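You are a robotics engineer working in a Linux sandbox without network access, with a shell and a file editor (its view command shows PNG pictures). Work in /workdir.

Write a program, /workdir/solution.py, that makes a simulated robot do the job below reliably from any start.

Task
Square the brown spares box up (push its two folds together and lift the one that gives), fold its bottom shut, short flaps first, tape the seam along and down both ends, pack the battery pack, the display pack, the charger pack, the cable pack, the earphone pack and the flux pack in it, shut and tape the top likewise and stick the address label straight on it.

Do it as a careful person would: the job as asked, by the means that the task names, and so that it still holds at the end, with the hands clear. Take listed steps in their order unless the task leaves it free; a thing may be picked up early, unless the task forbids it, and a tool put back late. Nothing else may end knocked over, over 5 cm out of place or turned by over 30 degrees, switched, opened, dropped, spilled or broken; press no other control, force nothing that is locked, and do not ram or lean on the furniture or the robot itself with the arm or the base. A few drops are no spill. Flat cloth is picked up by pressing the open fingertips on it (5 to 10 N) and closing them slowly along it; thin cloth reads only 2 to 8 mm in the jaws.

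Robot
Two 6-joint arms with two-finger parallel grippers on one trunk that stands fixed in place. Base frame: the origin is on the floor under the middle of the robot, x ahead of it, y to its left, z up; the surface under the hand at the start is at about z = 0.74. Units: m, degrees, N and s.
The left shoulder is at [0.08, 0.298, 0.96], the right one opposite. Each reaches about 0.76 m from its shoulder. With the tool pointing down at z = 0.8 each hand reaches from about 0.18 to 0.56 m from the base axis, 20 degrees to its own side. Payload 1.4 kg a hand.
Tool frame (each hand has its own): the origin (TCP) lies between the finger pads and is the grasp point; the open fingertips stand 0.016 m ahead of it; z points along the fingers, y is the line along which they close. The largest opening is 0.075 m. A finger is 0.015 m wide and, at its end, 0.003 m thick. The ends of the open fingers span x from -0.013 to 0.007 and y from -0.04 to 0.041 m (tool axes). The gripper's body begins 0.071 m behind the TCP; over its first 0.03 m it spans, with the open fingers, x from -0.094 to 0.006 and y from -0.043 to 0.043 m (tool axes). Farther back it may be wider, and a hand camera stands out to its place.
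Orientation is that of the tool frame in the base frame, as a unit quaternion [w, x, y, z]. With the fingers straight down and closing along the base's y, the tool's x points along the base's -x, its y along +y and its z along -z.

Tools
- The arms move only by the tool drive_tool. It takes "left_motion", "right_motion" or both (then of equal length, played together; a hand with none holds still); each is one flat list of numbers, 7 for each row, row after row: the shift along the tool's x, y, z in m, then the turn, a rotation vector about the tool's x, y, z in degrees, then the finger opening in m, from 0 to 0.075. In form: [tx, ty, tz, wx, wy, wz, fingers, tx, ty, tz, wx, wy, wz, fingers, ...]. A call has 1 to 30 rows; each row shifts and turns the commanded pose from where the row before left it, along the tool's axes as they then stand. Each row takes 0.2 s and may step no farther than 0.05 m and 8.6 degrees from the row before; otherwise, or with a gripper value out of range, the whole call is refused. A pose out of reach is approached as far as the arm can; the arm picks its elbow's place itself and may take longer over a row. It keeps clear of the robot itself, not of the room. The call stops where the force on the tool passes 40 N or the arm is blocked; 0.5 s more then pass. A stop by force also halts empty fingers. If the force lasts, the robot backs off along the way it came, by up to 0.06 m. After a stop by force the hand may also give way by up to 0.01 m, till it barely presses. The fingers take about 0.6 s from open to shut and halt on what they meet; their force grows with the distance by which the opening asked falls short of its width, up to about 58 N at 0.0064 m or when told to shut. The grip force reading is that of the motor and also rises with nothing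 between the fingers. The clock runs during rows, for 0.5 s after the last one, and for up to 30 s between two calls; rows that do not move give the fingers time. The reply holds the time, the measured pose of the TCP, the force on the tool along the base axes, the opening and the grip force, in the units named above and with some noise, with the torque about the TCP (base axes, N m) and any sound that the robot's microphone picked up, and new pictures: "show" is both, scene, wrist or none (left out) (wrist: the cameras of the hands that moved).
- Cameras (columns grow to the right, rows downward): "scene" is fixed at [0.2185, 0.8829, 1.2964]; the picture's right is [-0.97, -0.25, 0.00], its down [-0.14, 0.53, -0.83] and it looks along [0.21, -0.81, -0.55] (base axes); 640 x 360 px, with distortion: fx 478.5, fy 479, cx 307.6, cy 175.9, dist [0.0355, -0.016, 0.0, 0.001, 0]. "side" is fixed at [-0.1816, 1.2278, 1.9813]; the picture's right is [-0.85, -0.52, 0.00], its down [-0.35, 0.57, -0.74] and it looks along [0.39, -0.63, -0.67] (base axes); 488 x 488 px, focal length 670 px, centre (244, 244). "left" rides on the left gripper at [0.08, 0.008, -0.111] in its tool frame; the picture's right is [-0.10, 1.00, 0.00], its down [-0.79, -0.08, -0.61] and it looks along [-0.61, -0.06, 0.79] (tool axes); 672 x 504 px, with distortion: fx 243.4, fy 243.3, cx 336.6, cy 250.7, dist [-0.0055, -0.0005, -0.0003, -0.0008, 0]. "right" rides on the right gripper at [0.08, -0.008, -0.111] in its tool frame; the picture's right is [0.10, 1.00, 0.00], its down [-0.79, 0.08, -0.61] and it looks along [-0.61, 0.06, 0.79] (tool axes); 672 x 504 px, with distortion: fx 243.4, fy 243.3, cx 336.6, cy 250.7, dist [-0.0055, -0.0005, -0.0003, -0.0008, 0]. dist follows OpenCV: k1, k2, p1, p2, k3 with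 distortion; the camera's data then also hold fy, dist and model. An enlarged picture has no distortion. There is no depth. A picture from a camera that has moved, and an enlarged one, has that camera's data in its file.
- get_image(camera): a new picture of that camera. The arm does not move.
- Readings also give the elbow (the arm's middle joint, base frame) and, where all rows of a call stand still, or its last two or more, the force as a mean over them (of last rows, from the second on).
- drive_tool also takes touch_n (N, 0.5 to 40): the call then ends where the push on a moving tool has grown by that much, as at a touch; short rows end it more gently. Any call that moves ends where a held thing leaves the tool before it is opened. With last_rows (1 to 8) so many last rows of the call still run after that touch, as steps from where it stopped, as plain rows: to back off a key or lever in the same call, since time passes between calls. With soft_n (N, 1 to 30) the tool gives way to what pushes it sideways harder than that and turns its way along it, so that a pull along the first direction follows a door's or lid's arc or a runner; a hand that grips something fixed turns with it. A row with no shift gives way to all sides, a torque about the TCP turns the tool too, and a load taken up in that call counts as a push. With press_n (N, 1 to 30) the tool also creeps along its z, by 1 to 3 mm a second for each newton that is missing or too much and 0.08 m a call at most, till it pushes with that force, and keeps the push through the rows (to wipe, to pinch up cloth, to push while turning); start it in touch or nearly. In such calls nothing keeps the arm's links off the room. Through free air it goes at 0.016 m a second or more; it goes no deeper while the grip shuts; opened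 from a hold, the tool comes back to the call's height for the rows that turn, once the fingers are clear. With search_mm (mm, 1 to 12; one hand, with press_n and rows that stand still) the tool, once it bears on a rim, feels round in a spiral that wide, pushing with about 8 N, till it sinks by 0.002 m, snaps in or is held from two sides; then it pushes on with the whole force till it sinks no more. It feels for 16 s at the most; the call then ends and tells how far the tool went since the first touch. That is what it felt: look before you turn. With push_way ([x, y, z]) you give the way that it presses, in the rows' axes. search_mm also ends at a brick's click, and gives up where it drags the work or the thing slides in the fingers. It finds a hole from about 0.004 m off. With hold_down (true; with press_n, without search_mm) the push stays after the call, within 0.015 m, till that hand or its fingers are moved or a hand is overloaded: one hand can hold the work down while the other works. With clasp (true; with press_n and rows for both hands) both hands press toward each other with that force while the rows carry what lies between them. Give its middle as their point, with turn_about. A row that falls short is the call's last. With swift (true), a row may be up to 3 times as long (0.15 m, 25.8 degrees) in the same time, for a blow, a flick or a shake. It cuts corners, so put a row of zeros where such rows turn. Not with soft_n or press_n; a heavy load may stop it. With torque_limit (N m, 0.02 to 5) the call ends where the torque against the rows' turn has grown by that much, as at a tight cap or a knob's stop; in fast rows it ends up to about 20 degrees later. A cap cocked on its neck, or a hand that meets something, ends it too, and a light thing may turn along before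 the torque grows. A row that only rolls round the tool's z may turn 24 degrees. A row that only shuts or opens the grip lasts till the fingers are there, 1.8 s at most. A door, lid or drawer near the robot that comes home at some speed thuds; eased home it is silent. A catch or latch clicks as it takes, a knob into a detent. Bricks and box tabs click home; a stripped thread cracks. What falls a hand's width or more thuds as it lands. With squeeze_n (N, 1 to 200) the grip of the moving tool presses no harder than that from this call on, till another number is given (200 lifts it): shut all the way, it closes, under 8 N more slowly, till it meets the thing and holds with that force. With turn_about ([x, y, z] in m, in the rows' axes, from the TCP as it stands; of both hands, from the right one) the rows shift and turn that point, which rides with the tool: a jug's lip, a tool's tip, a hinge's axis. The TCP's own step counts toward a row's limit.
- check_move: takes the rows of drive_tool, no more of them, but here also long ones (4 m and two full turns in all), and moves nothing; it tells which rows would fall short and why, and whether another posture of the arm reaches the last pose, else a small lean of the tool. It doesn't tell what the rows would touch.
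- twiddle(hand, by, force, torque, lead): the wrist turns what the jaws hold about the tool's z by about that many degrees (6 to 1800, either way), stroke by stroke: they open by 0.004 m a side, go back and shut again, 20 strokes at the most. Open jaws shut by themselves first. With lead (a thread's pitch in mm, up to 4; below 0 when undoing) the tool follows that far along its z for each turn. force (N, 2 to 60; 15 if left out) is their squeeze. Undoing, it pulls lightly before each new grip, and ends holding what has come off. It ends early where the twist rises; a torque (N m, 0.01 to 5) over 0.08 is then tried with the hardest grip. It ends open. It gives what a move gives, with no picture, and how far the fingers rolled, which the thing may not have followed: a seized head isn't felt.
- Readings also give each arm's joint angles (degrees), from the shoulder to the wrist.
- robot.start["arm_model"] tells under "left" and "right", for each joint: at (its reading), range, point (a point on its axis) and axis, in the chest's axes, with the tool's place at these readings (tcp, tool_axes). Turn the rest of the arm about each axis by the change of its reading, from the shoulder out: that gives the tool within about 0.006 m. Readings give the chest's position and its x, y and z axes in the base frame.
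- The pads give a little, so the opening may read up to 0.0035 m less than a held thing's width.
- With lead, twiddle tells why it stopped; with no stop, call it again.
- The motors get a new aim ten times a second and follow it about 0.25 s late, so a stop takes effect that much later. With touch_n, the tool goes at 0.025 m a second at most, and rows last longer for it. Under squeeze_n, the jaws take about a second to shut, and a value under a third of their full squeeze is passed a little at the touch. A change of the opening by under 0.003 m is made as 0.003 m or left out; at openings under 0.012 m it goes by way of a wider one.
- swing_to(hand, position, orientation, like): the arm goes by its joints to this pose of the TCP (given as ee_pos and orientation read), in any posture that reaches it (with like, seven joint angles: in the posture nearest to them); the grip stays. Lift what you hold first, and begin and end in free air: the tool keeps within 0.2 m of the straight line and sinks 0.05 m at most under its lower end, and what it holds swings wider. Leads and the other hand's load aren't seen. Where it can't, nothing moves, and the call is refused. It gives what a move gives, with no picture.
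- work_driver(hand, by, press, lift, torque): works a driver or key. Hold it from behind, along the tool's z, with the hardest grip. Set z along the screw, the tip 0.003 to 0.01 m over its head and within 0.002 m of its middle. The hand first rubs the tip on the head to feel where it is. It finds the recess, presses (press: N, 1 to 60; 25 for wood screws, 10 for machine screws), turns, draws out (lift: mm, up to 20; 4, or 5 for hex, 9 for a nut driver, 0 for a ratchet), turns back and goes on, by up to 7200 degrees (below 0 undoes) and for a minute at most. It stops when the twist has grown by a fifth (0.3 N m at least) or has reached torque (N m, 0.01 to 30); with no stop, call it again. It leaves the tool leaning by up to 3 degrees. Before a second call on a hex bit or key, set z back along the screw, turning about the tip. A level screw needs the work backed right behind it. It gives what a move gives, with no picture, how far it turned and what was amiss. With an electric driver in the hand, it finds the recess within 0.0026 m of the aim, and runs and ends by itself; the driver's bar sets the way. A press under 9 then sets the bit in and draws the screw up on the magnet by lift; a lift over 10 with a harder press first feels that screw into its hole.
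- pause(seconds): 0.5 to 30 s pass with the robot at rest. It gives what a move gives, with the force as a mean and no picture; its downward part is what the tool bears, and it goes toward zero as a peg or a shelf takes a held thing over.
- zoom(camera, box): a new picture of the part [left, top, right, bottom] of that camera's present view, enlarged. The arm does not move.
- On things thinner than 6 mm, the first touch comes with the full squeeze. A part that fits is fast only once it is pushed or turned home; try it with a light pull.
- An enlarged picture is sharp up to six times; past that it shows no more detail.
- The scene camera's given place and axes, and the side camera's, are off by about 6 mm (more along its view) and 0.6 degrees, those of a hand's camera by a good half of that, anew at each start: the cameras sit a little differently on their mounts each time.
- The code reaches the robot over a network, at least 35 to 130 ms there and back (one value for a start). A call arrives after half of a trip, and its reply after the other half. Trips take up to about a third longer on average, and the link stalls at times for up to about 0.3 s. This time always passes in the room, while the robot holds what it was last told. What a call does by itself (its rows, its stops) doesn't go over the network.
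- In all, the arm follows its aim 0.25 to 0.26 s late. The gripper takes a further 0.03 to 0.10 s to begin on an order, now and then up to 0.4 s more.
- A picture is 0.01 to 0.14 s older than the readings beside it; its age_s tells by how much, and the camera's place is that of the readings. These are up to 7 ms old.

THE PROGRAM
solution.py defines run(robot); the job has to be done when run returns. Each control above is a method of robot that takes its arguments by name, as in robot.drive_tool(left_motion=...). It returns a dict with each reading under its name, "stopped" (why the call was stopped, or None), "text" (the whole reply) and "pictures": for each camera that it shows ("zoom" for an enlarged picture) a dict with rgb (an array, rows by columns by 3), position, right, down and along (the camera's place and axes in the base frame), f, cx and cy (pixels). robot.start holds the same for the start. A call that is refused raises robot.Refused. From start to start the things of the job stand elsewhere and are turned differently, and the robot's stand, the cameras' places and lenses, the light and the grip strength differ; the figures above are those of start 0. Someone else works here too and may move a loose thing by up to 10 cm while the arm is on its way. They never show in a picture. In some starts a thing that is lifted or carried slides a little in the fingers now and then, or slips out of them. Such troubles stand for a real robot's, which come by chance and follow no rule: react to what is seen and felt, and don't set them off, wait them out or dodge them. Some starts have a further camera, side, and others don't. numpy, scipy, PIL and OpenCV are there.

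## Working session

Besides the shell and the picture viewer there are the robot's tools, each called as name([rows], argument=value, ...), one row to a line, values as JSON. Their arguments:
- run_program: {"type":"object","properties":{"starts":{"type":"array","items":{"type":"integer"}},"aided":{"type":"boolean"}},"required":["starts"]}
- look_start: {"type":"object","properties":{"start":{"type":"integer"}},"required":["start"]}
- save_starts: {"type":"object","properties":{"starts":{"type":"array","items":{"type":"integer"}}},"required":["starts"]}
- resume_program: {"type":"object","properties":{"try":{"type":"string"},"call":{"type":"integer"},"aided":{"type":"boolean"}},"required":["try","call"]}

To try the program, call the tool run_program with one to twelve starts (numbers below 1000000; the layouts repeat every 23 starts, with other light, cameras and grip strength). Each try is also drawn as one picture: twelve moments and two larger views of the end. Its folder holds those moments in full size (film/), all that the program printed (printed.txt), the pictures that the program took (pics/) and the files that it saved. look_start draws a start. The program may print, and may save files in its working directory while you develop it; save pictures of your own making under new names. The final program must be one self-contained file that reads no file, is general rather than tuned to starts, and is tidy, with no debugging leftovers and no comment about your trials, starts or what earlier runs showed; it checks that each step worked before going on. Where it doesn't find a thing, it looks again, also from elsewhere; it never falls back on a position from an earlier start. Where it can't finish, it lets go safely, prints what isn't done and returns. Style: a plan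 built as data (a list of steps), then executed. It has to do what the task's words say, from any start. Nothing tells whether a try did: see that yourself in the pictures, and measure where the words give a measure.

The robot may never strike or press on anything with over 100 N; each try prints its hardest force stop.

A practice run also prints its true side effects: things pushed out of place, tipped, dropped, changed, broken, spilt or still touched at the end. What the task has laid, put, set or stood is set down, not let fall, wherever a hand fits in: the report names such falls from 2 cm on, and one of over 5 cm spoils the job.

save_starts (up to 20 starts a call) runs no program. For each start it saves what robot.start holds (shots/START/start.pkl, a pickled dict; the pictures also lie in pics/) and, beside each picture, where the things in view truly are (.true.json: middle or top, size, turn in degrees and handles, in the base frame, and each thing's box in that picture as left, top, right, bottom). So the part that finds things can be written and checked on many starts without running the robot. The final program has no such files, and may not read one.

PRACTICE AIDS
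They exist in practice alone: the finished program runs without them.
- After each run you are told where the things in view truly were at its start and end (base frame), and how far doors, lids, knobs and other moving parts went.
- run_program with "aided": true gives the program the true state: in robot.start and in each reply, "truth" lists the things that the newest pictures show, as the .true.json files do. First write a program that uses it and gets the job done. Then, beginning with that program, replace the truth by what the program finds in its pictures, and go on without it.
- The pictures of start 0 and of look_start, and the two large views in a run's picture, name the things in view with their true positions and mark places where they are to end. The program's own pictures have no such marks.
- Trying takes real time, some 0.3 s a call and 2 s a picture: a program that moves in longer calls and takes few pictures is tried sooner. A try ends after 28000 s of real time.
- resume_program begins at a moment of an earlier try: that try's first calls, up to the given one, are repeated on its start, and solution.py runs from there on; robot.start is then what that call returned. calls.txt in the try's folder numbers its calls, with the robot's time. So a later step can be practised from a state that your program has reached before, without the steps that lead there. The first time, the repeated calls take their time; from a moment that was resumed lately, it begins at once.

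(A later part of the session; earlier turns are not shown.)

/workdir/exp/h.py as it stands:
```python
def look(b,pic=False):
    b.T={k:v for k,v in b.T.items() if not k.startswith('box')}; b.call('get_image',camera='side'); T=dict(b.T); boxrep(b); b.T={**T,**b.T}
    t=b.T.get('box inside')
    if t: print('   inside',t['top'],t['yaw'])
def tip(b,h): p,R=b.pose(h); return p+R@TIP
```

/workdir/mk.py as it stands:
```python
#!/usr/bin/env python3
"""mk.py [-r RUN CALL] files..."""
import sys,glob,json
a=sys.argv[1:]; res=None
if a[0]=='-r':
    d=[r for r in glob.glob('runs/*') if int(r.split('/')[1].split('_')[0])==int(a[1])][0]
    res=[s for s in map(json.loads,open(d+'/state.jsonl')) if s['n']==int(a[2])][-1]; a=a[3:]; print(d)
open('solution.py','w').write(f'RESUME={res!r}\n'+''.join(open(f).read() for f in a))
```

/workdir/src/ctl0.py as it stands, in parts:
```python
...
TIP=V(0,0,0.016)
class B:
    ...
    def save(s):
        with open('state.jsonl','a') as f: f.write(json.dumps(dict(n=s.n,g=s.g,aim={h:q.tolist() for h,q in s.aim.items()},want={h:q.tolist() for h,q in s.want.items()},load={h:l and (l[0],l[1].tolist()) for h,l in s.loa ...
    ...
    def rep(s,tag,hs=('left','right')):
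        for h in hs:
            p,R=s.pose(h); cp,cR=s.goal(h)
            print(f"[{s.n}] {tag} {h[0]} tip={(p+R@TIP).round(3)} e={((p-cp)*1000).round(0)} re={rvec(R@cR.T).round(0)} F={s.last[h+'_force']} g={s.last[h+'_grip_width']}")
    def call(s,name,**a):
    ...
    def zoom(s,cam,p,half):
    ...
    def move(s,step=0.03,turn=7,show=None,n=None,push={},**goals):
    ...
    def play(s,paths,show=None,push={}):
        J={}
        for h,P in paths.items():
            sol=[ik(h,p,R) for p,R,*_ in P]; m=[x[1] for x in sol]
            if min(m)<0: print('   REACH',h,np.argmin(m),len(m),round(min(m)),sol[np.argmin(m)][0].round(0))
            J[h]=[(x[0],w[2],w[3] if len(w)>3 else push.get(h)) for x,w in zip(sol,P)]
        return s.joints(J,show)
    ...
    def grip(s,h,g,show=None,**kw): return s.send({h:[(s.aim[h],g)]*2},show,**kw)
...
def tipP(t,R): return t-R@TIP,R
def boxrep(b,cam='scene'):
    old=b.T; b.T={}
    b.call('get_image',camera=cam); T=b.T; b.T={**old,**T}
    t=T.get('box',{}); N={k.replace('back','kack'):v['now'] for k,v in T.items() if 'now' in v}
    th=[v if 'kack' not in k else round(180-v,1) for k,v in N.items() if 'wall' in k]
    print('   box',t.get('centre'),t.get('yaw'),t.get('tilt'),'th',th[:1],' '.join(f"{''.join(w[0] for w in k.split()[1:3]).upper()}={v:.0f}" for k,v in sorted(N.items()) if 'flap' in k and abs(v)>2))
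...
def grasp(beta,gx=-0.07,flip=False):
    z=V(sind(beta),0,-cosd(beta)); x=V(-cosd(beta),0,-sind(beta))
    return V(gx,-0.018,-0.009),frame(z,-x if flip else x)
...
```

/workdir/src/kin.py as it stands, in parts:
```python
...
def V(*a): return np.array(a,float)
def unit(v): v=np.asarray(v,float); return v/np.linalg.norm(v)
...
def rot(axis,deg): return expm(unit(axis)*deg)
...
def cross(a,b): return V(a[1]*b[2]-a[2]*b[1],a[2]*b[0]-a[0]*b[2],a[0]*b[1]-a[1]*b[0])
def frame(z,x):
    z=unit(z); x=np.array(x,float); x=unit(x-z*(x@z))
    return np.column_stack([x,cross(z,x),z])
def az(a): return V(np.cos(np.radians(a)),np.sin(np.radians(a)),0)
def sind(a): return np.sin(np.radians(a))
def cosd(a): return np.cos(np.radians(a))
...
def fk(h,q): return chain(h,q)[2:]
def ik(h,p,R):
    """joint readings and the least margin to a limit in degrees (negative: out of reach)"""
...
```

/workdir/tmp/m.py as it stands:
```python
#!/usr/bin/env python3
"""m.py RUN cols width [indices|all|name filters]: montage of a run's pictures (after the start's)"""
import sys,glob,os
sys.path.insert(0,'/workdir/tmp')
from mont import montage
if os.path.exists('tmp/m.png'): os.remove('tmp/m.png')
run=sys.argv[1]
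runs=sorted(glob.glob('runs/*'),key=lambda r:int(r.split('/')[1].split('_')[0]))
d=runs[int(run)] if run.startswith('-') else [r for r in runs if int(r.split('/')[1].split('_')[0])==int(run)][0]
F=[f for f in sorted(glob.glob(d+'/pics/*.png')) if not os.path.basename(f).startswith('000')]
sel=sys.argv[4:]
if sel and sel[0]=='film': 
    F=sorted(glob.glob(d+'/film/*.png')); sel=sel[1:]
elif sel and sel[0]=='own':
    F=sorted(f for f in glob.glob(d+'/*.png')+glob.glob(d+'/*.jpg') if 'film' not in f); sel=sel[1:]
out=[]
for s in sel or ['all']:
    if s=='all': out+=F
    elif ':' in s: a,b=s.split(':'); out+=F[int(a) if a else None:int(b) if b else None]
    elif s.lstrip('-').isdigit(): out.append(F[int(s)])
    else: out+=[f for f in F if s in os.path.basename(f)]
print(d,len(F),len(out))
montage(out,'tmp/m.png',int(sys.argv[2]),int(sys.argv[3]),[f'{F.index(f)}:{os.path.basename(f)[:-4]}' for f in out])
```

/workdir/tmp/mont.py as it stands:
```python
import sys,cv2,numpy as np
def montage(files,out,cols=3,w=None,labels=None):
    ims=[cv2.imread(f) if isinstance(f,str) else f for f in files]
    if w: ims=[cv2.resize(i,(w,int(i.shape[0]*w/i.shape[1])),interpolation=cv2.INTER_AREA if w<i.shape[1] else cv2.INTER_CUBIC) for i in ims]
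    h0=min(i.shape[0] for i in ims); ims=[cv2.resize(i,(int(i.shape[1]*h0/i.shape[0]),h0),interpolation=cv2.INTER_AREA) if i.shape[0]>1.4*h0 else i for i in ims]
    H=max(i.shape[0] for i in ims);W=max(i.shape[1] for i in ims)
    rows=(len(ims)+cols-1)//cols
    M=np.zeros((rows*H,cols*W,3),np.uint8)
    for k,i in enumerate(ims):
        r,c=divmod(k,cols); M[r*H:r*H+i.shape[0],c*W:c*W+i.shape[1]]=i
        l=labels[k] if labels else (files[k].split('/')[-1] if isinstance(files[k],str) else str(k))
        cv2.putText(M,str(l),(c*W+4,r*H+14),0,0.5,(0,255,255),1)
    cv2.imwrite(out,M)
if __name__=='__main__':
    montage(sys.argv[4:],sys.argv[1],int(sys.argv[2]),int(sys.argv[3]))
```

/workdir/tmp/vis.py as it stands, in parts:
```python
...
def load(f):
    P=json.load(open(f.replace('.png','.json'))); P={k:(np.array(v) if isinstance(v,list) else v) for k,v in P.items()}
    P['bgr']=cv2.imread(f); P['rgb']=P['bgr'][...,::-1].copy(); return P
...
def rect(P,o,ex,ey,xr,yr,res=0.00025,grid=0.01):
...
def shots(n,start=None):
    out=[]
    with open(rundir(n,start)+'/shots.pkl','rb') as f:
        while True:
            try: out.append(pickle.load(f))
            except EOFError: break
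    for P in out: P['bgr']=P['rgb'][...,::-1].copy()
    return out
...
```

View /workdir/tmp/m.png

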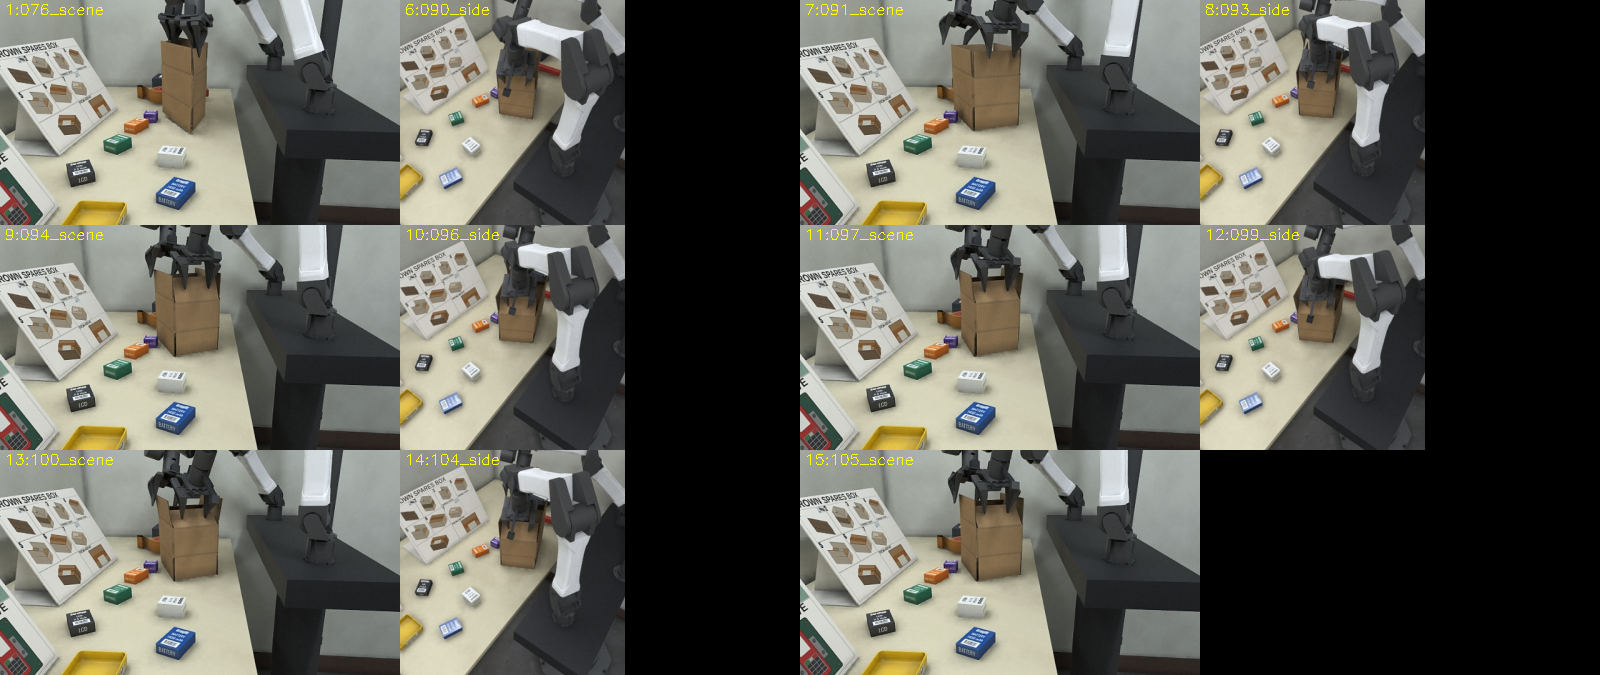

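```bash
cd /workdir && cat > exp/e15.py <<'E'
def run(robot):
    b=B(robot); C=V(*b.fixed['scene']['position'])
    p=V(0.42,0.42,0.93); ray=unit(p+0.07*Z-C)
    z=unit(cross(ray,cross(-Z+0.5*X,ray)))
    R=frame(z,-ray); print(ik('left',p,R)); 
    b.move(left=(V(0.35,0.33,0.96),frame(-Z+0.3*X,-X)),right=(V(0.3,-0.25,0.96),frame(-Z+0.3*X,-X)))
    b.move(left=(p,R))
    for g in(0.075,0.04,0.0):
        b.grip('left',g); b.call('pause',seconds=0.5); b.zoom('scene',p-0.07*z,0.23)
    R=frame(z,cross(ray,z)); 
    if ik('left',p,R)[1]<0: R=frame(z,-cross(ray,z))
    b.move(left=(p,R)); b.zoom('scene',p-0.07*z,0.23)
E
./mk.py src/kin.py src/ctl0.py exp/h.py exp/e15.py
```

```text
(no output)
```

run_program(starts=[12], aided=true)

```text
start 12: the program ran to its end; ended at 16 s after 13 calls; force stops 0; side effects: none; picture: runs/030_start12/film.png
truly, at the start (base frame, m): brown spares box middle [0.317, 0.166, 0.742], turned -85.0 degrees; battery pack middle [0.385, 0.516, 0.751], turned 157.0 degrees; brown spares box inside top [0.275, 0.163, 0.818], turned -85.0 degrees; display pack middle [0.605, 0.454, 0.752], turned -148.0 degrees; charger pack middle [0.411, 0.372, 0.758], turned 83.0 degrees; cable pack middle [0.555, 0.154, 0.754], turned -22.0 degrees; earphone pack middle [0.569, 0.302, 0.755], turned 152.0 degrees; flux pack middle [0.527, 0.069, 0.756], turned 2.0 degrees; address label middle [0.509, -0.354, 0.815], turned -93.0 degrees; brown spares box left bottom flap middle [0.232, 0.194, 0.748], turned to 0.0 degrees (shut 90.0, open 0.0); brown spares box left wall middle [0.314, 0.201, 0.748], turned to 2.0 degrees (shut 90.0, open 0.0); brown spares box front bottom flap middle [0.231, 0.159, 0.742], turned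 to 0.0 degrees (shut 90.0, open 0.0); brown spares box left top flap middle [0.396, 0.209, 0.748], turned to 0.0 degrees (shut 90.0, open 0.0); label feeder middle [0.535, -0.355, 0.777], turned -93.0 degrees; brown spares box front top flap middle [0.403, 0.174, 0.742], turned to 0.0 degrees (shut 90.0, open 0.0); red tape gun middle [0.489, -0.195, 0.769], turned 7.0 degrees
truly, at the end (base frame, m): brown spares box middle [0.317, 0.166, 0.742], turned -85.0 degrees; battery pack middle [0.385, 0.516, 0.751], turned 157.0 degrees; brown spares box inside top [0.275, 0.163, 0.818], turned -85.0 degrees; display pack middle [0.605, 0.454, 0.752], turned -148.0 degrees; charger pack middle [0.411, 0.372, 0.758], turned 83.0 degrees; cable pack middle [0.555, 0.154, 0.754], turned -22.0 degrees; earphone pack middle [0.569, 0.302, 0.755], turned 152.0 degrees; flux pack middle [0.527, 0.069, 0.756], turned 2.0 degrees; address label middle [0.509, -0.354, 0.815], turned -93.0 degrees; brown spares box left top flap middle [0.396, 0.209, 0.748], turned to 0.0 degrees (shut 90.0, open 0.0); yellow scrap tray middle [0.51, 0.625, 0.752], turned -90.0 degrees; red tape gun middle [0.489, -0.195, 0.769], turned 7.0 degrees; brown spares box left wall middle [0.314, 0.201, 0.748], turned to 2.0 degrees (shut 90.0, open 0.0); brown spares box front top flap middle [0.403, 0.174, 0.742], turned to 0.0 degrees (shut 90.0, open 0.0); brown spares box right bottom flap middle [0.251, -0.025, 0.744], turned to -0.0 degrees (shut 90.0, open 0.0); label feeder middle [0.535, -0.355, 0.777], turned -93.0 degrees
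truly, parts that move: brown spares box left bottom flap turns from 90 (shut) to 0 (open) degrees: 0 at the start, 0 to 0 on the way, 0 at the end; brown spares box left wall turns from 90 (shut) to 0 (open) degrees: 2 at the start, 2 to 2 on the way, 2 at the end; brown spares box front bottom flap turns from 90 (shut) to 0 (open) degrees: 0 at the start, 0 to 0 on the way, 0 at the end; brown spares box left top flap turns from 90 (shut) to 0 (open) degrees: 0 at the start, 0 to 0 on the way, 0 at the end; brown spares box front top flap turns from 90 (shut) to 0 (open) degrees: 0 at the start, 0 to 0 on the way, 0 at the end; brown spares box right bottom flap turns from 90 (shut) to 0 (open) degrees: -0 at the start, -0 to -0 on the way, -0 at the end
(array([ -8.5417,   2.3092, 121.4214,  29.5718,  97.462 , -91.9768]), np.float64(26.023229651287636))
```

```bash
cd /workdir && python3 - <<'E'
exec(open('tmp/vis.py').read())
S=shots(30); ims=[]
for i,P in enumerate(S):
    p,R=fk('left',P['q']['left'])
    ex=R[:,1] if i<3 else R[:,0]
    ims.append(rect(P,p,ex,-R[:,2],(-0.12,0.12),(-0.03,0.17),res=0.0004,grid=0.02))
cv2.imwrite('tmp/m.png',np.vstack([np.hstack(ims[:2]),np.hstack(ims[2:])]))
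E
```

```text
(no output)
```

View /workdir/tmp/m.png

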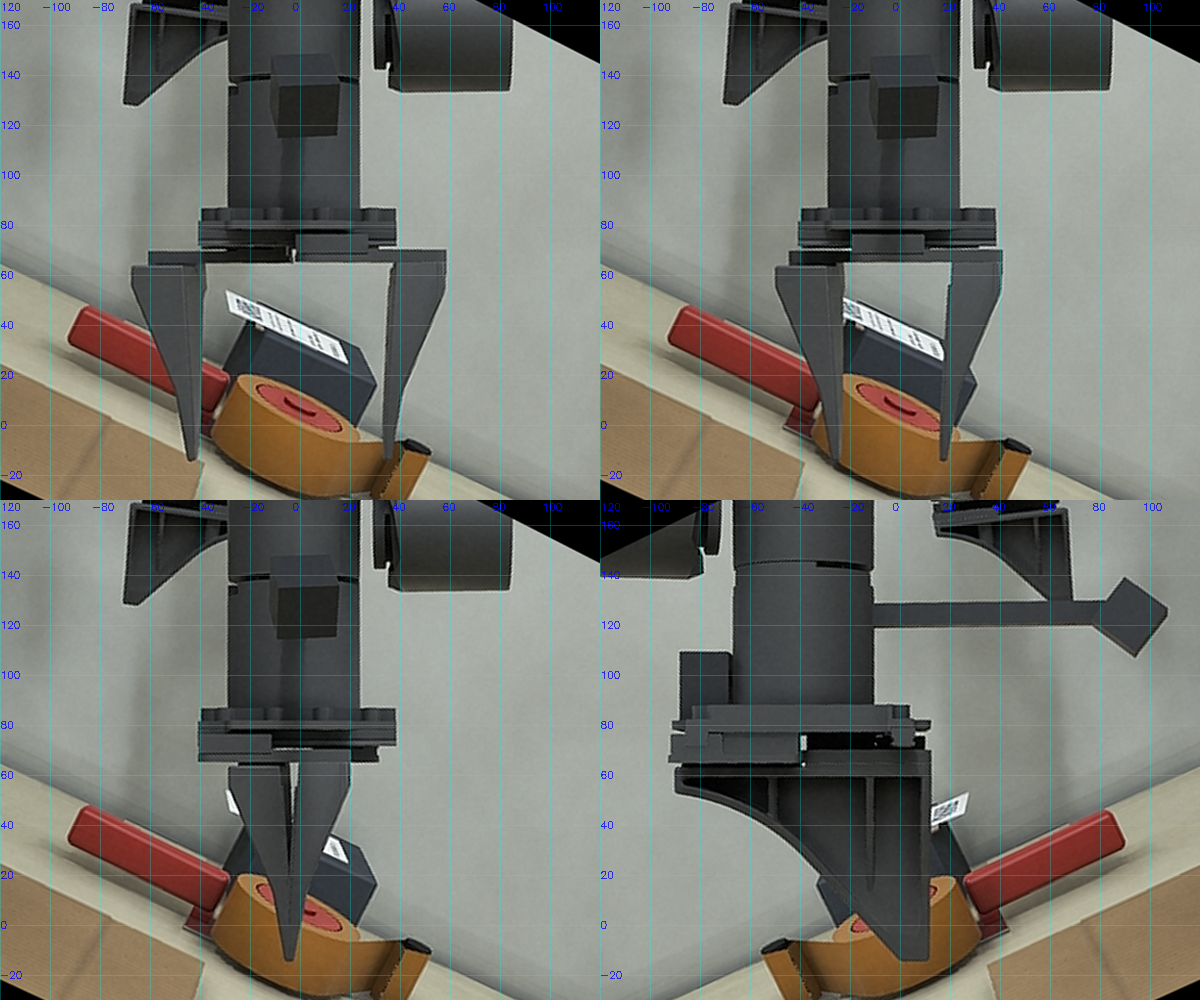

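```bash
cd /workdir
cat > exp/e16.py <<'E'
def run(robot):
    b=B(robot); hinge=0.909
    t=b.T['box inside']; c=V(*t['top']); c[2]=hinge; u=az(t['yaw']); u*=-np.sign(u[1]); v=cross(Z,u)
    def F(s,phi,r,tilt=18,out=0):
        R=frame(-Z*cosd(tilt)-s*u*sind(tilt)+0.33*v,-v)
        return (*tipP(c+s*u*(0.11+out-r*sind(phi))+Z*r*cosd(phi)+0.003*v,R),0)
    b.move(left=F(-1,0,0.1,out=0.025),right=F(1,0,0.1,out=0.025))
    b.move(left=F(-1,0,0.055,out=0.02),right=F(1,0,0.055,out=0.02)); b.rep('pre'); look(b)
    for a,e in((0,45),(45,90),(90,136)):
        ph=np.arange(a,e,7.5)+7.5
        b.play({h:[F(s,p,np.interp(p,[0,60,140],[0.055,0.052,0.042])) for p in ph] for h,s in(('left',-1),('right',1))}); b.rep(e); look(b)
    b.call('pause',seconds=6); look(b)
    b.play({h:[F(s,p,0.045) for p in (130,115,100,85,70,55,40)] for h,s in(('left',-1),('right',1))}); look(b)
    b.move(left=F(-1,0,0.1,out=0.03),right=F(1,0,0.1,out=0.03)); look(b)
E
./mk.py -r 29 67 src/kin.py src/ctl0.py exp/h.py exp/e16.py
```

```text
runs/029_start12
```

resume_program(try="029_start12", call=67, aided=true)

```text
start 12: the program ran to its end; ended at 115 s after 22 calls; force stops 0; side effects: none; picture: runs/031_start12/film.png
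truly, at the start (base frame, m): brown spares box middle [0.317, 0.166, 0.742], turned -85.0 degrees; battery pack middle [0.385, 0.516, 0.751], turned 157.0 degrees; brown spares box inside top [0.275, 0.163, 0.818], turned -85.0 degrees; display pack middle [0.605, 0.454, 0.752], turned -148.0 degrees; charger pack middle [0.411, 0.372, 0.758], turned 83.0 degrees; cable pack middle [0.555, 0.154, 0.754], turned -22.0 degrees; earphone pack middle [0.569, 0.302, 0.755], turned 152.0 degrees; flux pack middle [0.527, 0.069, 0.756], turned 2.0 degrees; address label middle [0.509, -0.354, 0.815], turned -93.0 degrees; brown spares box left bottom flap middle [0.232, 0.194, 0.748], turned to 0.0 degrees (shut 90.0, open 0.0); brown spares box left wall middle [0.314, 0.201, 0.748], turned to 2.0 degrees (shut 90.0, open 0.0); brown spares box front bottom flap middle [0.231, 0.159, 0.742], turned to 0.0 degrees (shut 90.0, open 0.0); brown spares box left top flap middle [0.396, 0.209, 0.748], turned to 0.0 degrees (shut 90.0, open 0.0); label feeder middle [0.535, -0.355, 0.777], turned -93.0 degrees; brown spares box front top flap middle [0.403, 0.174, 0.742], turned to 0.0 degrees (shut 90.0, open 0.0); red tape gun middle [0.489, -0.195, 0.769], turned 7.0 degrees
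truly, at the end (base frame, m): brown spares box middle [0.348, 0.003, 0.864], turned -64.0 degrees; battery pack middle [0.385, 0.516, 0.751], turned 157.0 degrees; brown spares box inside top [0.416, 0.037, 0.906], turned -64.0 degrees; display pack middle [0.605, 0.454, 0.752], turned -148.0 degrees; charger pack middle [0.412, 0.375, 0.758], turned 83.0 degrees; cable pack middle [0.555, 0.154, 0.754], turned -22.0 degrees; earphone pack middle [0.569, 0.302, 0.755], turned 152.0 degrees; flux pack middle [0.527, 0.069, 0.756], turned 2.0 degrees; address label middle [0.509, -0.354, 0.815], turned -93.0 degrees; brown spares box left bottom flap middle [0.383, 0.103, 0.923], turned to 67.7 degrees (shut 90.0, open 0.0); brown spares box right bottom flap middle [0.452, -0.033, 0.922], turned to 69.0 degrees (shut 90.0, open 0.0); brown spares box left wall middle [0.368, 0.135, 0.864], turned to 87.9 degrees (shut 90.0, open 0.0); brown spares box right wall middle [0.467, -0.065, 0.864], turned to 87.9 degrees (shut 90.0, open 0.0); brown spares box back bottom flap middle [0.488, 0.067, 0.95], turned to -1.5 degrees (shut 90.0, open 0.0); brown spares box front bottom flap middle [0.347, 0.003, 0.95], turned to -1.5 degrees (shut 90.0, open 0.0); brown spares box back wall middle [0.488, 0.067, 0.864], turned to 92.1 degrees (shut 90.0, open 0.0)
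truly, parts that move: brown spares box left bottom flap turns from 90 (shut) to 0 (open) degrees: 0 at the start, 0 to 114.5 on the way, 67.7 at the end; brown spares box left wall turns from 90 (shut) to 0 (open) degrees: 2 at the start, 2 to 135 on the way, 87.9 at the end; brown spares box front bottom flap turns from 90 (shut) to 0 (open) degrees: 0 at the start, -1.6 to 1.2 on the way, -1.5 at the end; brown spares box left top flap turns from 90 (shut) to 0 (open) degrees: 0 at the start, 0 to 0 on the way, 0 at the end; brown spares box front top flap turns from 90 (shut) to 0 (open) degrees: 0 at the start, 0 to 0 on the way, 0 at the end; brown spares box right bottom flap turns from 90 (shut) to 0 (open) degrees: 3 at the start, 1 to 116.6 on the way, 69 at the end; brown spares box right wall turns from 90 (shut) to 0 (open) degrees: 99.7 at the start, 84.5 to 135 on the way, 87.9 at the end; brown spares box back bottom flap turns from 90 (shut) to 0 (open) degrees: -0 at the start, -2.1 to -0 on the way, -1.5 at the end
   REACH right 2 3 -1 [20. 49. 26. 89. 71. -1.]
[69] pre l tip=[0.357 0.154 0.963] e=[-3.  3. -1.] re=[0. 1. 0.] F=[-0.3, -0.5, 0.9] g=0.0
[69] pre r tip=[ 0.471 -0.083  0.949] e=[ -6.  -2. -15.] re=[-1.  3.  0.] F=[1.6, -0.9, -2.2] g=0.0
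   box [0.347, 0.0, 0.864] -63.0 90 th [86.8] 
   inside [0.416, 0.034, 0.906] -63.0
[72] 45 l tip=[0.376 0.123 0.948] e=[-10.  21.   2.] re=[4. 2. 1.] F=[-5.3, 7.1, 3.5] g=0.0
[72] 45 r tip=[ 0.467 -0.055  0.951] e=[ 15. -25.   5.] re=[-4. -3. -2.] F=[7.3, -3.2, 5.6] g=0.0
   box [0.348, 0.003, 0.864] -64.0 90 th [87.9] LB=22 RB=16
   inside [0.417, 0.037, 0.906] -64.0
[75] 90 l tip=[0.388 0.1   0.915] e=[-3.  9.  6.] re=[ 2. -0.  1.] F=[-2.2, 3.1, 6.1] g=0.0
[75] 90 r tip=[ 0.46  -0.032  0.923] e=[ 12. -11.  14.] re=[-2. -3. -2.] F=[0.8, -3.6, 5.7] g=0.0
   box [0.35, 0.004, 0.864] -64.0 90 th [87.9] LB=87 RB=71
   inside [0.419, 0.038, 0.906] -64.0
[78] 136 l tip=[0.392 0.097 0.893] e=[ 11. -13.  17.] re=[-4. -4. -0.] F=[2.9, -3.1, 3.6] g=0.0
[78] 136 r tip=[ 0.461 -0.028  0.894] e=[ 4. 11. 18.] re=[ 4. -2.  0.] F=[-0.9, 0.8, 5.1] g=0.0
   box [0.35, 0.004, 0.864] -64.0 90 th [87.9] LB=114 RB=116
   inside [0.419, 0.038, 0.906] -64.0
   box [0.35, 0.004, 0.864] -64.0 90 th [87.9] LB=114 RB=117
   inside [0.418, 0.038, 0.906] -64.0
   box [0.348, 0.003, 0.864] -64.0 90 th [87.9] LB=68 RB=69
   inside [0.416, 0.037, 0.906] -64.0
   REACH right 2 3 -2 [19. 50. 24. 90. 71. -2.]
   box [0.348, 0.003, 0.864] -64.0 90 th [87.9] LB=68 RB=69
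   inside [0.416, 0.037, 0.906] -64.0
```

```bash
cd /workdir && cat >> exp/h.py <<'E'
def boxpose(b,hinge=0.909):
    t=b.T['box inside']; c=V(*t['top']); c[2]=hinge; u=az(t['yaw']); u*=-np.sign(u[1]); return c,u,cross(Z,u)
E
cat > exp/e17.py <<'E'
def run(robot):
    b=B(robot); c,u,v=boxpose(b)
    def F(s,phi,r,out=0,f=0):
        tilt=np.interp(phi,[90,150],[18,10])
        R=frame(-Z*cosd(tilt)-s*u*sind(tilt)+0.36*v,-v)
        return (*tipP(c+s*u*(0.11+out-r*sind(phi))+Z*r*cosd(phi)+0.003*v,R),0,(TIP,-f*(s*u*cosd(phi)+Z*sind(phi))))
    both=lambda ph,f:{h:[F(s,p,np.interp(p,[0,60,150],[0.055,0.052,0.044]),0,f(p)) for p in ph] for h,s in(('left',-1),('right',1))}
    for a,e in((0,45),(45,90),(90,143)):
        b.play(both(np.arange(a,e,7.5)+7.5,lambda p:np.interp(p,[0,30,150],[2,7,7]))); b.rep(e); look(b)
    b.call('pause',seconds=6); look(b)
    b.play(both((135,120,105,90,75,60,45),lambda p:np.interp(p,[100,135],[0,2]))); look(b)
    b.move(left=F(-1,0,0.1,out=0.03)[:3],right=F(1,0,0.1,out=0.03)[:3]); look(b)
    H='right'
    c=V(0.489,-0.195,0.769); Rg=rot(Z,7)
    G=grasp(0); p,R=c+Rg@G[0],Rg@G[1]
    b.move(right=(V(0.38,-0.24,0.96),frame(-Z+0.25*X,-X),0.06))
    b.move(right=(p+0.06*Z,R))
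    b.move(right=(p,R),step=0.01); b.grip(H,0); b.rep('grip',[H]); b.load[H]=(3.6,V(-0.1,0.02,0))
    b.move(right=(p+0.03*Z,R),step=0.015)
    c=V(0.40,-0.31,0.769); Rg=rot(Z,-75); p,R=c+Rg@G[0],Rg@G[1]
    b.move(right=(c+G[0]+0.1*Z,G[1])); b.move(right=(p+0.1*Z,R)); b.move(right=(p+0.015*Z,R)); b.rep('hov',[H]); b.load[H]=None
    b.move(right=(p,R),step=0.006); b.rep('down',[H]); b.grip(H,0.06)
    b.move(right=(p+0.09*Z,R),show='wrist'); print(b.T['red tape gun'])
E
./mk.py -r 31 69 src/kin.py src/ctl0.py exp/h.py exp/e17.py
```

```text
runs/031_start12
```

resume_program(try="031_start12", call=69, aided=true)

```text
start 12: the program ran to its end; ended at 133 s after 29 calls; force stops 1, the hardest at 45 N; side effects: none; picture: runs/032_start12/film.png
truly, at the start (base frame, m): brown spares box middle [0.317, 0.166, 0.742], turned -85.0 degrees; battery pack middle [0.385, 0.516, 0.751], turned 157.0 degrees; brown spares box inside top [0.275, 0.163, 0.818], turned -85.0 degrees; display pack middle [0.605, 0.454, 0.752], turned -148.0 degrees; charger pack middle [0.411, 0.372, 0.758], turned 83.0 degrees; cable pack middle [0.555, 0.154, 0.754], turned -22.0 degrees; earphone pack middle [0.569, 0.302, 0.755], turned 152.0 degrees; flux pack middle [0.527, 0.069, 0.756], turned 2.0 degrees; address label middle [0.509, -0.354, 0.815], turned -93.0 degrees; brown spares box left bottom flap middle [0.232, 0.194, 0.748], turned to 0.0 degrees (shut 90.0, open 0.0); brown spares box left wall middle [0.314, 0.201, 0.748], turned to 2.0 degrees (shut 90.0, open 0.0); brown spares box front bottom flap middle [0.231, 0.159, 0.742], turned to 0.0 degrees (shut 90.0, open 0.0); brown spares box left top flap middle [0.396, 0.209, 0.748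], turned to 0.0 degrees (shut 90.0, open 0.0); label feeder middle [0.535, -0.355, 0.777], turned -93.0 degrees; brown spares box front top flap middle [0.403, 0.174, 0.742], turned to 0.0 degrees (shut 90.0, open 0.0); red tape gun middle [0.489, -0.195, 0.769], turned 7.0 degrees
truly, at the end (base frame, m): brown spares box middle [0.32, -0.016, 0.864], turned -63.0 degrees; battery pack middle [0.385, 0.516, 0.751], turned 157.0 degrees; brown spares box inside top [0.389, 0.019, 0.906], turned -63.0 degrees; display pack middle [0.605, 0.454, 0.752], turned -148.0 degrees; charger pack middle [0.412, 0.375, 0.758], turned 83.0 degrees; cable pack middle [0.555, 0.154, 0.754], turned -22.0 degrees; earphone pack middle [0.569, 0.302, 0.755], turned 152.0 degrees; flux pack middle [0.527, 0.069, 0.756], turned 2.0 degrees; address label middle [0.509, -0.354, 0.815], turned -93.0 degrees; red tape gun middle [0.301, -0.296, 0.769], turned -76.0 degrees; brown spares box left bottom flap middle [0.355, 0.082, 0.901], turned to 101.7 degrees (shut 90.0, open 0.0); brown spares box left wall middle [0.339, 0.116, 0.864], turned to 87.4 degrees (shut 90.0, open 0.0); brown spares box back bottom flap middle [0.461, 0.049, 0.95], turned to -1.3 degrees (shut 90.0, open 0.0); brown spares box right wall middle [0.442, -0.083, 0.864], turned to 87.4 degrees (shut 90.0, open 0.0); brown spares box right top flap middle [0.441, -0.083, 0.782], turned to -0.0 degrees (shut 90.0, open 0.0); brown spares box front bottom flap middle [0.32, -0.016, 0.95], turned to -0.5 degrees (shut 90.0, open 0.0)
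truly, parts that move: brown spares box left bottom flap turns from 90 (shut) to 0 (open) degrees: 0 at the start, 0 to 157.4 on the way, 101.7 at the end; brown spares box left wall turns from 90 (shut) to 0 (open) degrees: 2 at the start, 2 to 87.8 on the way, 87.4 at the end; brown spares box front bottom flap turns from 90 (shut) to 0 (open) degrees: 0 at the start, -1.5 to 0 on the way, -0.5 at the end; brown spares box left top flap turns from 90 (shut) to 0 (open) degrees: 0 at the start, 0 to 1.3 on the way, 1.3 at the end; brown spares box front top flap turns from 90 (shut) to 0 (open) degrees: 0 at the start, 0 to 0 on the way, 0 at the end; brown spares box right bottom flap turns from 90 (shut) to 0 (open) degrees: 1.5 at the start, 1.5 to 154.1 on the way, 102.2 at the end; brown spares box back bottom flap turns from 90 (shut) to 0 (open) degrees: -1.5 at the start, -1.5 to -1.3 on the way, -1.3 at the end; brown spares box right wall turns from 90 (shut) to 0 (open) degrees: 86.8 at the start, 86.8 to 87.8 on the way, 87.4 at the end
[70] 45 l tip=[0.382 0.101 0.942] e=[-4.  1. -4.] re=[ 1.  1. -0.] F=[-3.2, 6.1, 1.6] g=0.0
[70] 45 r tip=[ 0.45  -0.03   0.935] e=[ -1.  -1. -11.] re=[-1.  1.  0.] F=[7.2, -1.5, 3.8] g=0.0
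   box [0.345, 0.006, 0.864] -65.0 90 th [87.6] LB=52 RB=59
   inside [0.415, 0.039, 0.906] -65.0
[73] 90 l tip=[0.384 0.094 0.899] e=[ -7.   4. -10.] re=[1. 2. 0.] F=[0.2, -1.2, 4.3] g=0.0
[73] 90 r tip=[ 0.448 -0.027  0.898] e=[  2.  -8. -11.] re=[-2.  0. -1.] F=[1.3, -1.5, 5.4] g=0.0
   box [0.345, 0.006, 0.864] -65.0 90 th [87.6] LB=107 RB=109
   inside [0.414, 0.039, 0.906] -65.0
[76] 143 l tip=[0.373 0.116 0.872] e=[-6.  2.  1.] re=[0. 1. 1.] F=[3.2, -6.3, 8.4] g=0.0
[76] 143 r tip=[ 0.456 -0.048  0.866] e=[-2. -4. -5.] re=[-1.  1. -1.] F=[-1.5, 7.7, 7.5] g=0.0
   box [0.345, 0.005, 0.864] -64.0 90 th [87.8] LB=157 RB=154
   inside [0.415, 0.038, 0.906] -64.0
   box [0.346, 0.005, 0.864] -64.0 90 th [87.8] LB=157 RB=154
   inside [0.415, 0.038, 0.906] -64.0
   box [0.32, -0.016, 0.864] -63.0 90 th [87.4] LB=102 RB=102
   inside [0.389, 0.019, 0.906] -63.0
   box [0.32, -0.016, 0.864] -63.0 90 th [87.4] LB=102 RB=102
   inside [0.389, 0.019, 0.906] -63.0
[91] grip r tip=[ 0.425 -0.223  0.744] e=[ 3. -1. -0.] re=[-0. -1.  0.] F=[0.4, -2.0, 4.6] g=0.0219
[95] hov r tip=[ 0.37  -0.234  0.803] e=[ 5. 14. 44.] re=[-0. -2.  2.] F=[-16.7, 10.8, 34.7] g=0.0217
   TEXT ['stopped in row 2 (right hand): the force on the tool passed its limit at 45 N (the readings are from after the stop); the commanded pose is now the measured one']
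   STOP stopped in row 2 (right hand): the force on the tool passed its limit at 45 N (the readings are from after the stop); the commanded pose is now the measured one
[96] down r tip=[ 0.372 -0.231  0.808] e=[0. 0. 0.] re=[0. 0. 0.] F=[-3.2, 1.6, 5.9] g=0.0217
{'name': 'red tape gun', 'centre': [0.307, -0.296, 0.783], 'size': [0.307, 0.125, 0.058], 'yaw': -79.0, 'tilt': 170, 'foot_top_z': [0.741, 0.824], 'handles': [[0.306, -0.201, 0.787]]}
```

```bash
cd /workdir && python3 tmp/m.py 32 3 520 film 3:12
```

```text
runs/032_start12 12 9
```

View /workdir/tmp/m.png

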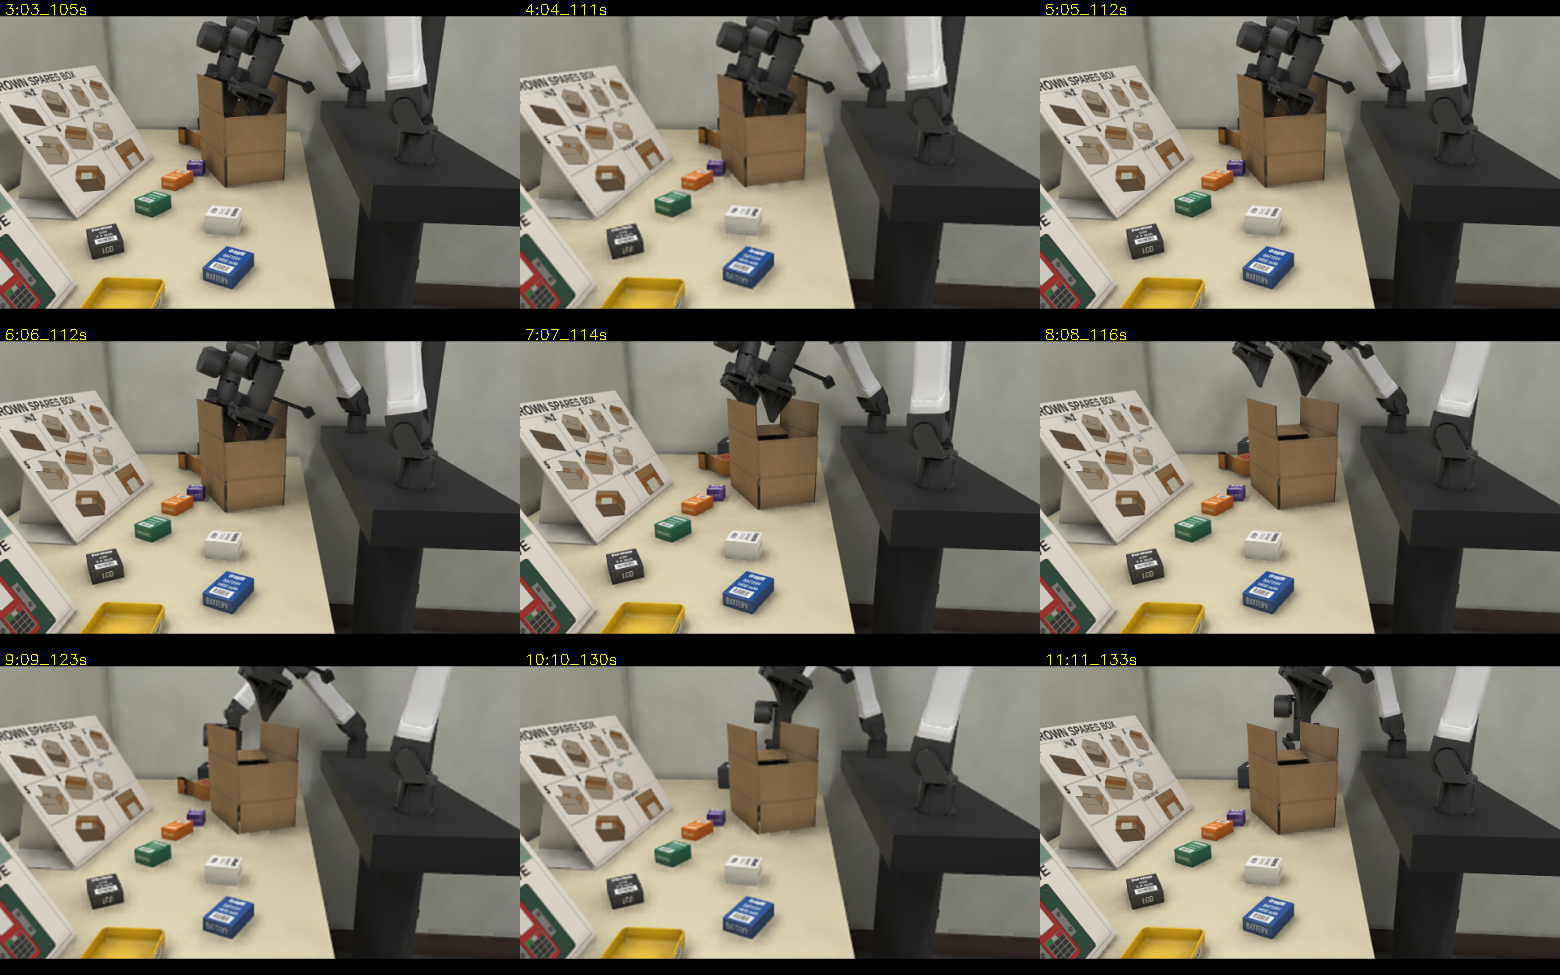

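```bash
cd /workdir && python3 tmp/m.py 32 2 672 -1; python3 - <<'E'
from PIL import Image
im=Image.open('runs/032_start12/film.png'); print(im.size)
w,h=im.size
a=Image.open('tmp/m.png'); b=im.crop((0,int(h*0.6),w,h)); b=b.resize((1200,int(b.size[1]*1200/w)))
o=Image.new('RGB',(1344,a.size[1]+b.size[1])); o.paste(a,(0,0)); o.paste(b,(0,a.size[1])); o.save('tmp/m.png')
E
```

```text
runs/032_start12 13 1
(1280, 1000)
```

View /workdir/tmp/m.png

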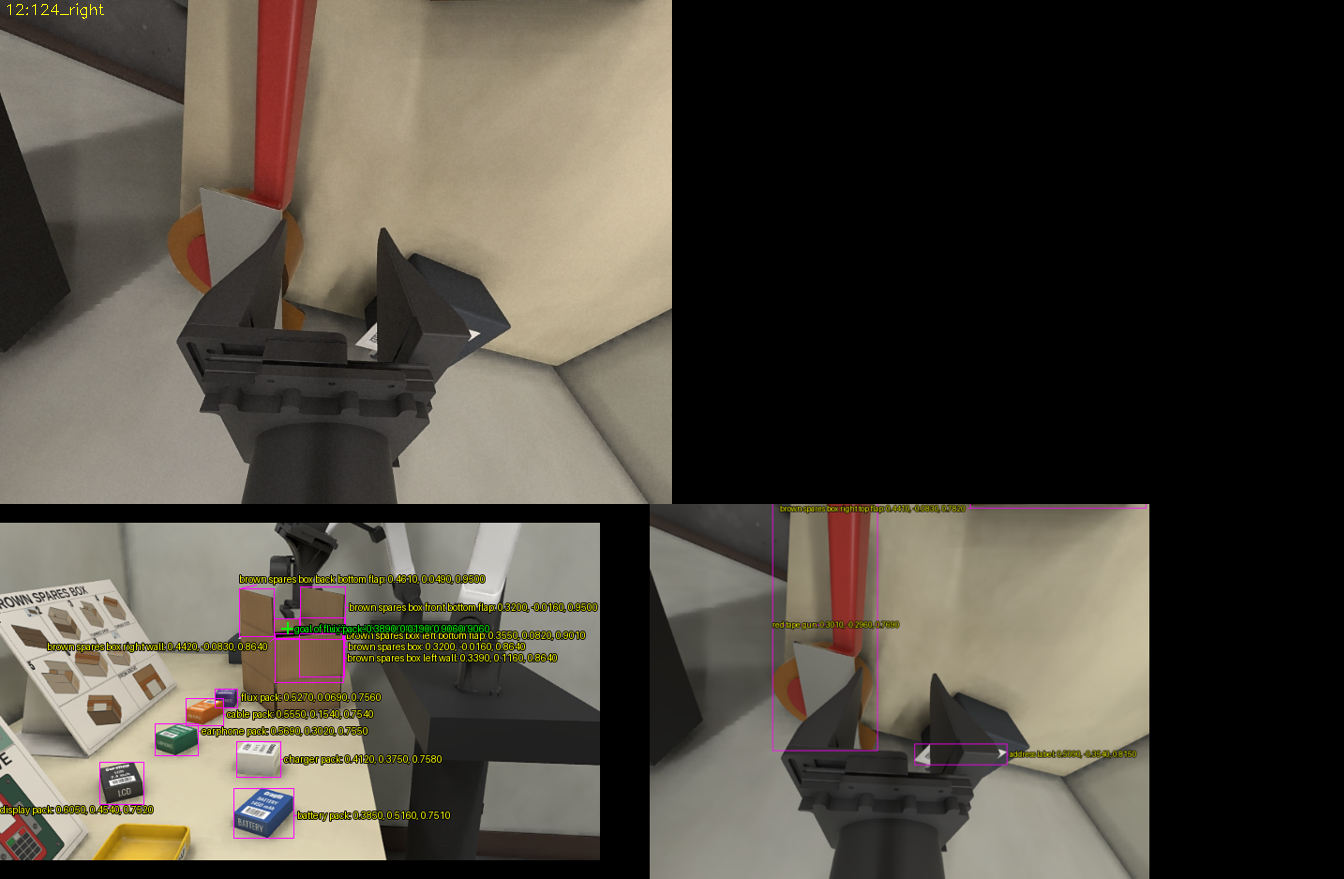

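```bash
cd /workdir && cat > exp/e18.py <<'E'
def run(robot):
    b=B(robot); c,u,v=boxpose(b)
    def F(s,phi,r,out=0,f=0):
        tilt=np.interp(phi,[90,150],[18,10])
        R=frame(-Z*cosd(tilt)-s*u*sind(tilt)+0.36*v,-v)
        return (*tipP(c+s*u*(0.11+out-r*sind(phi))+Z*r*cosd(phi)+0.003*v,R),0,(TIP,-f*(s*u*cosd(phi)+Z*sind(phi))))
    both=lambda ph,f:{h:[F(s,p,np.interp(p,[0,60,150],[0.055,0.052,0.044]),0,f(p)) for p in ph] for h,s in(('left',-1),('right',1))}
    for ph in((145,140,135),(127,120),(112,105),(97,90),(75,60),(45,30)):
        b.play(both(ph,lambda p:np.interp(p,[100,145],[0,4]))); b.rep(ph[-1]); boxrep(b)
    b.move(left=F(-1,0,0.1,out=0.03)[:3],right=F(1,0,0.1,out=0.03)[:3]); look(b)
    H='right'
    c=V(0.489,-0.195,0.769); Rg=rot(Z,7)
    G=grasp(0,-0.05); p,R=c+Rg@G[0],Rg@G[1]
    b.move(right=(V(0.38,-0.24,0.96),frame(-Z+0.25*X,-X),0.06))
    b.move(right=(p+0.06*Z,R))
    b.move(right=(p,R),step=0.01); b.grip(H,0,show='wrist'); b.rep('grip',[H]); b.load[H]=(3.6,V(-0.08,0.02,0))
    b.move(right=(p+0.13*Z,R),step=0.02,show='wrist'); print(b.T['red tape gun'])
    c=V(0.40,-0.31,0.769); Rg=rot(Z,-80); p,R=c+Rg@G[0],Rg@G[1]
    b.move(right=(p+0.13*Z,R),show='wrist'); print(b.T['red tape gun']); b.move(right=(p+0.025*Z,R),show='wrist'); print(b.T['red tape gun']); b.rep('hov',[H]); b.load[H]=None
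    b.move(right=(p,R),step=0.006); b.rep('down',[H]); b.grip(H,0.06)
    b.move(right=(p+0.09*Z,R),show='wrist'); print(b.T['red tape gun'])
E
grep -n pause runs/032_start12/calls.txt; ./mk.py -r 32 79 src/kin.py src/ctl0.py exp/h.py exp/e18.py
```

```text
14:14 21.8 s pause
30:30 49.5 s pause
59:59 87.8 s pause
79:79 111.3 s pause
runs/032_start12
```

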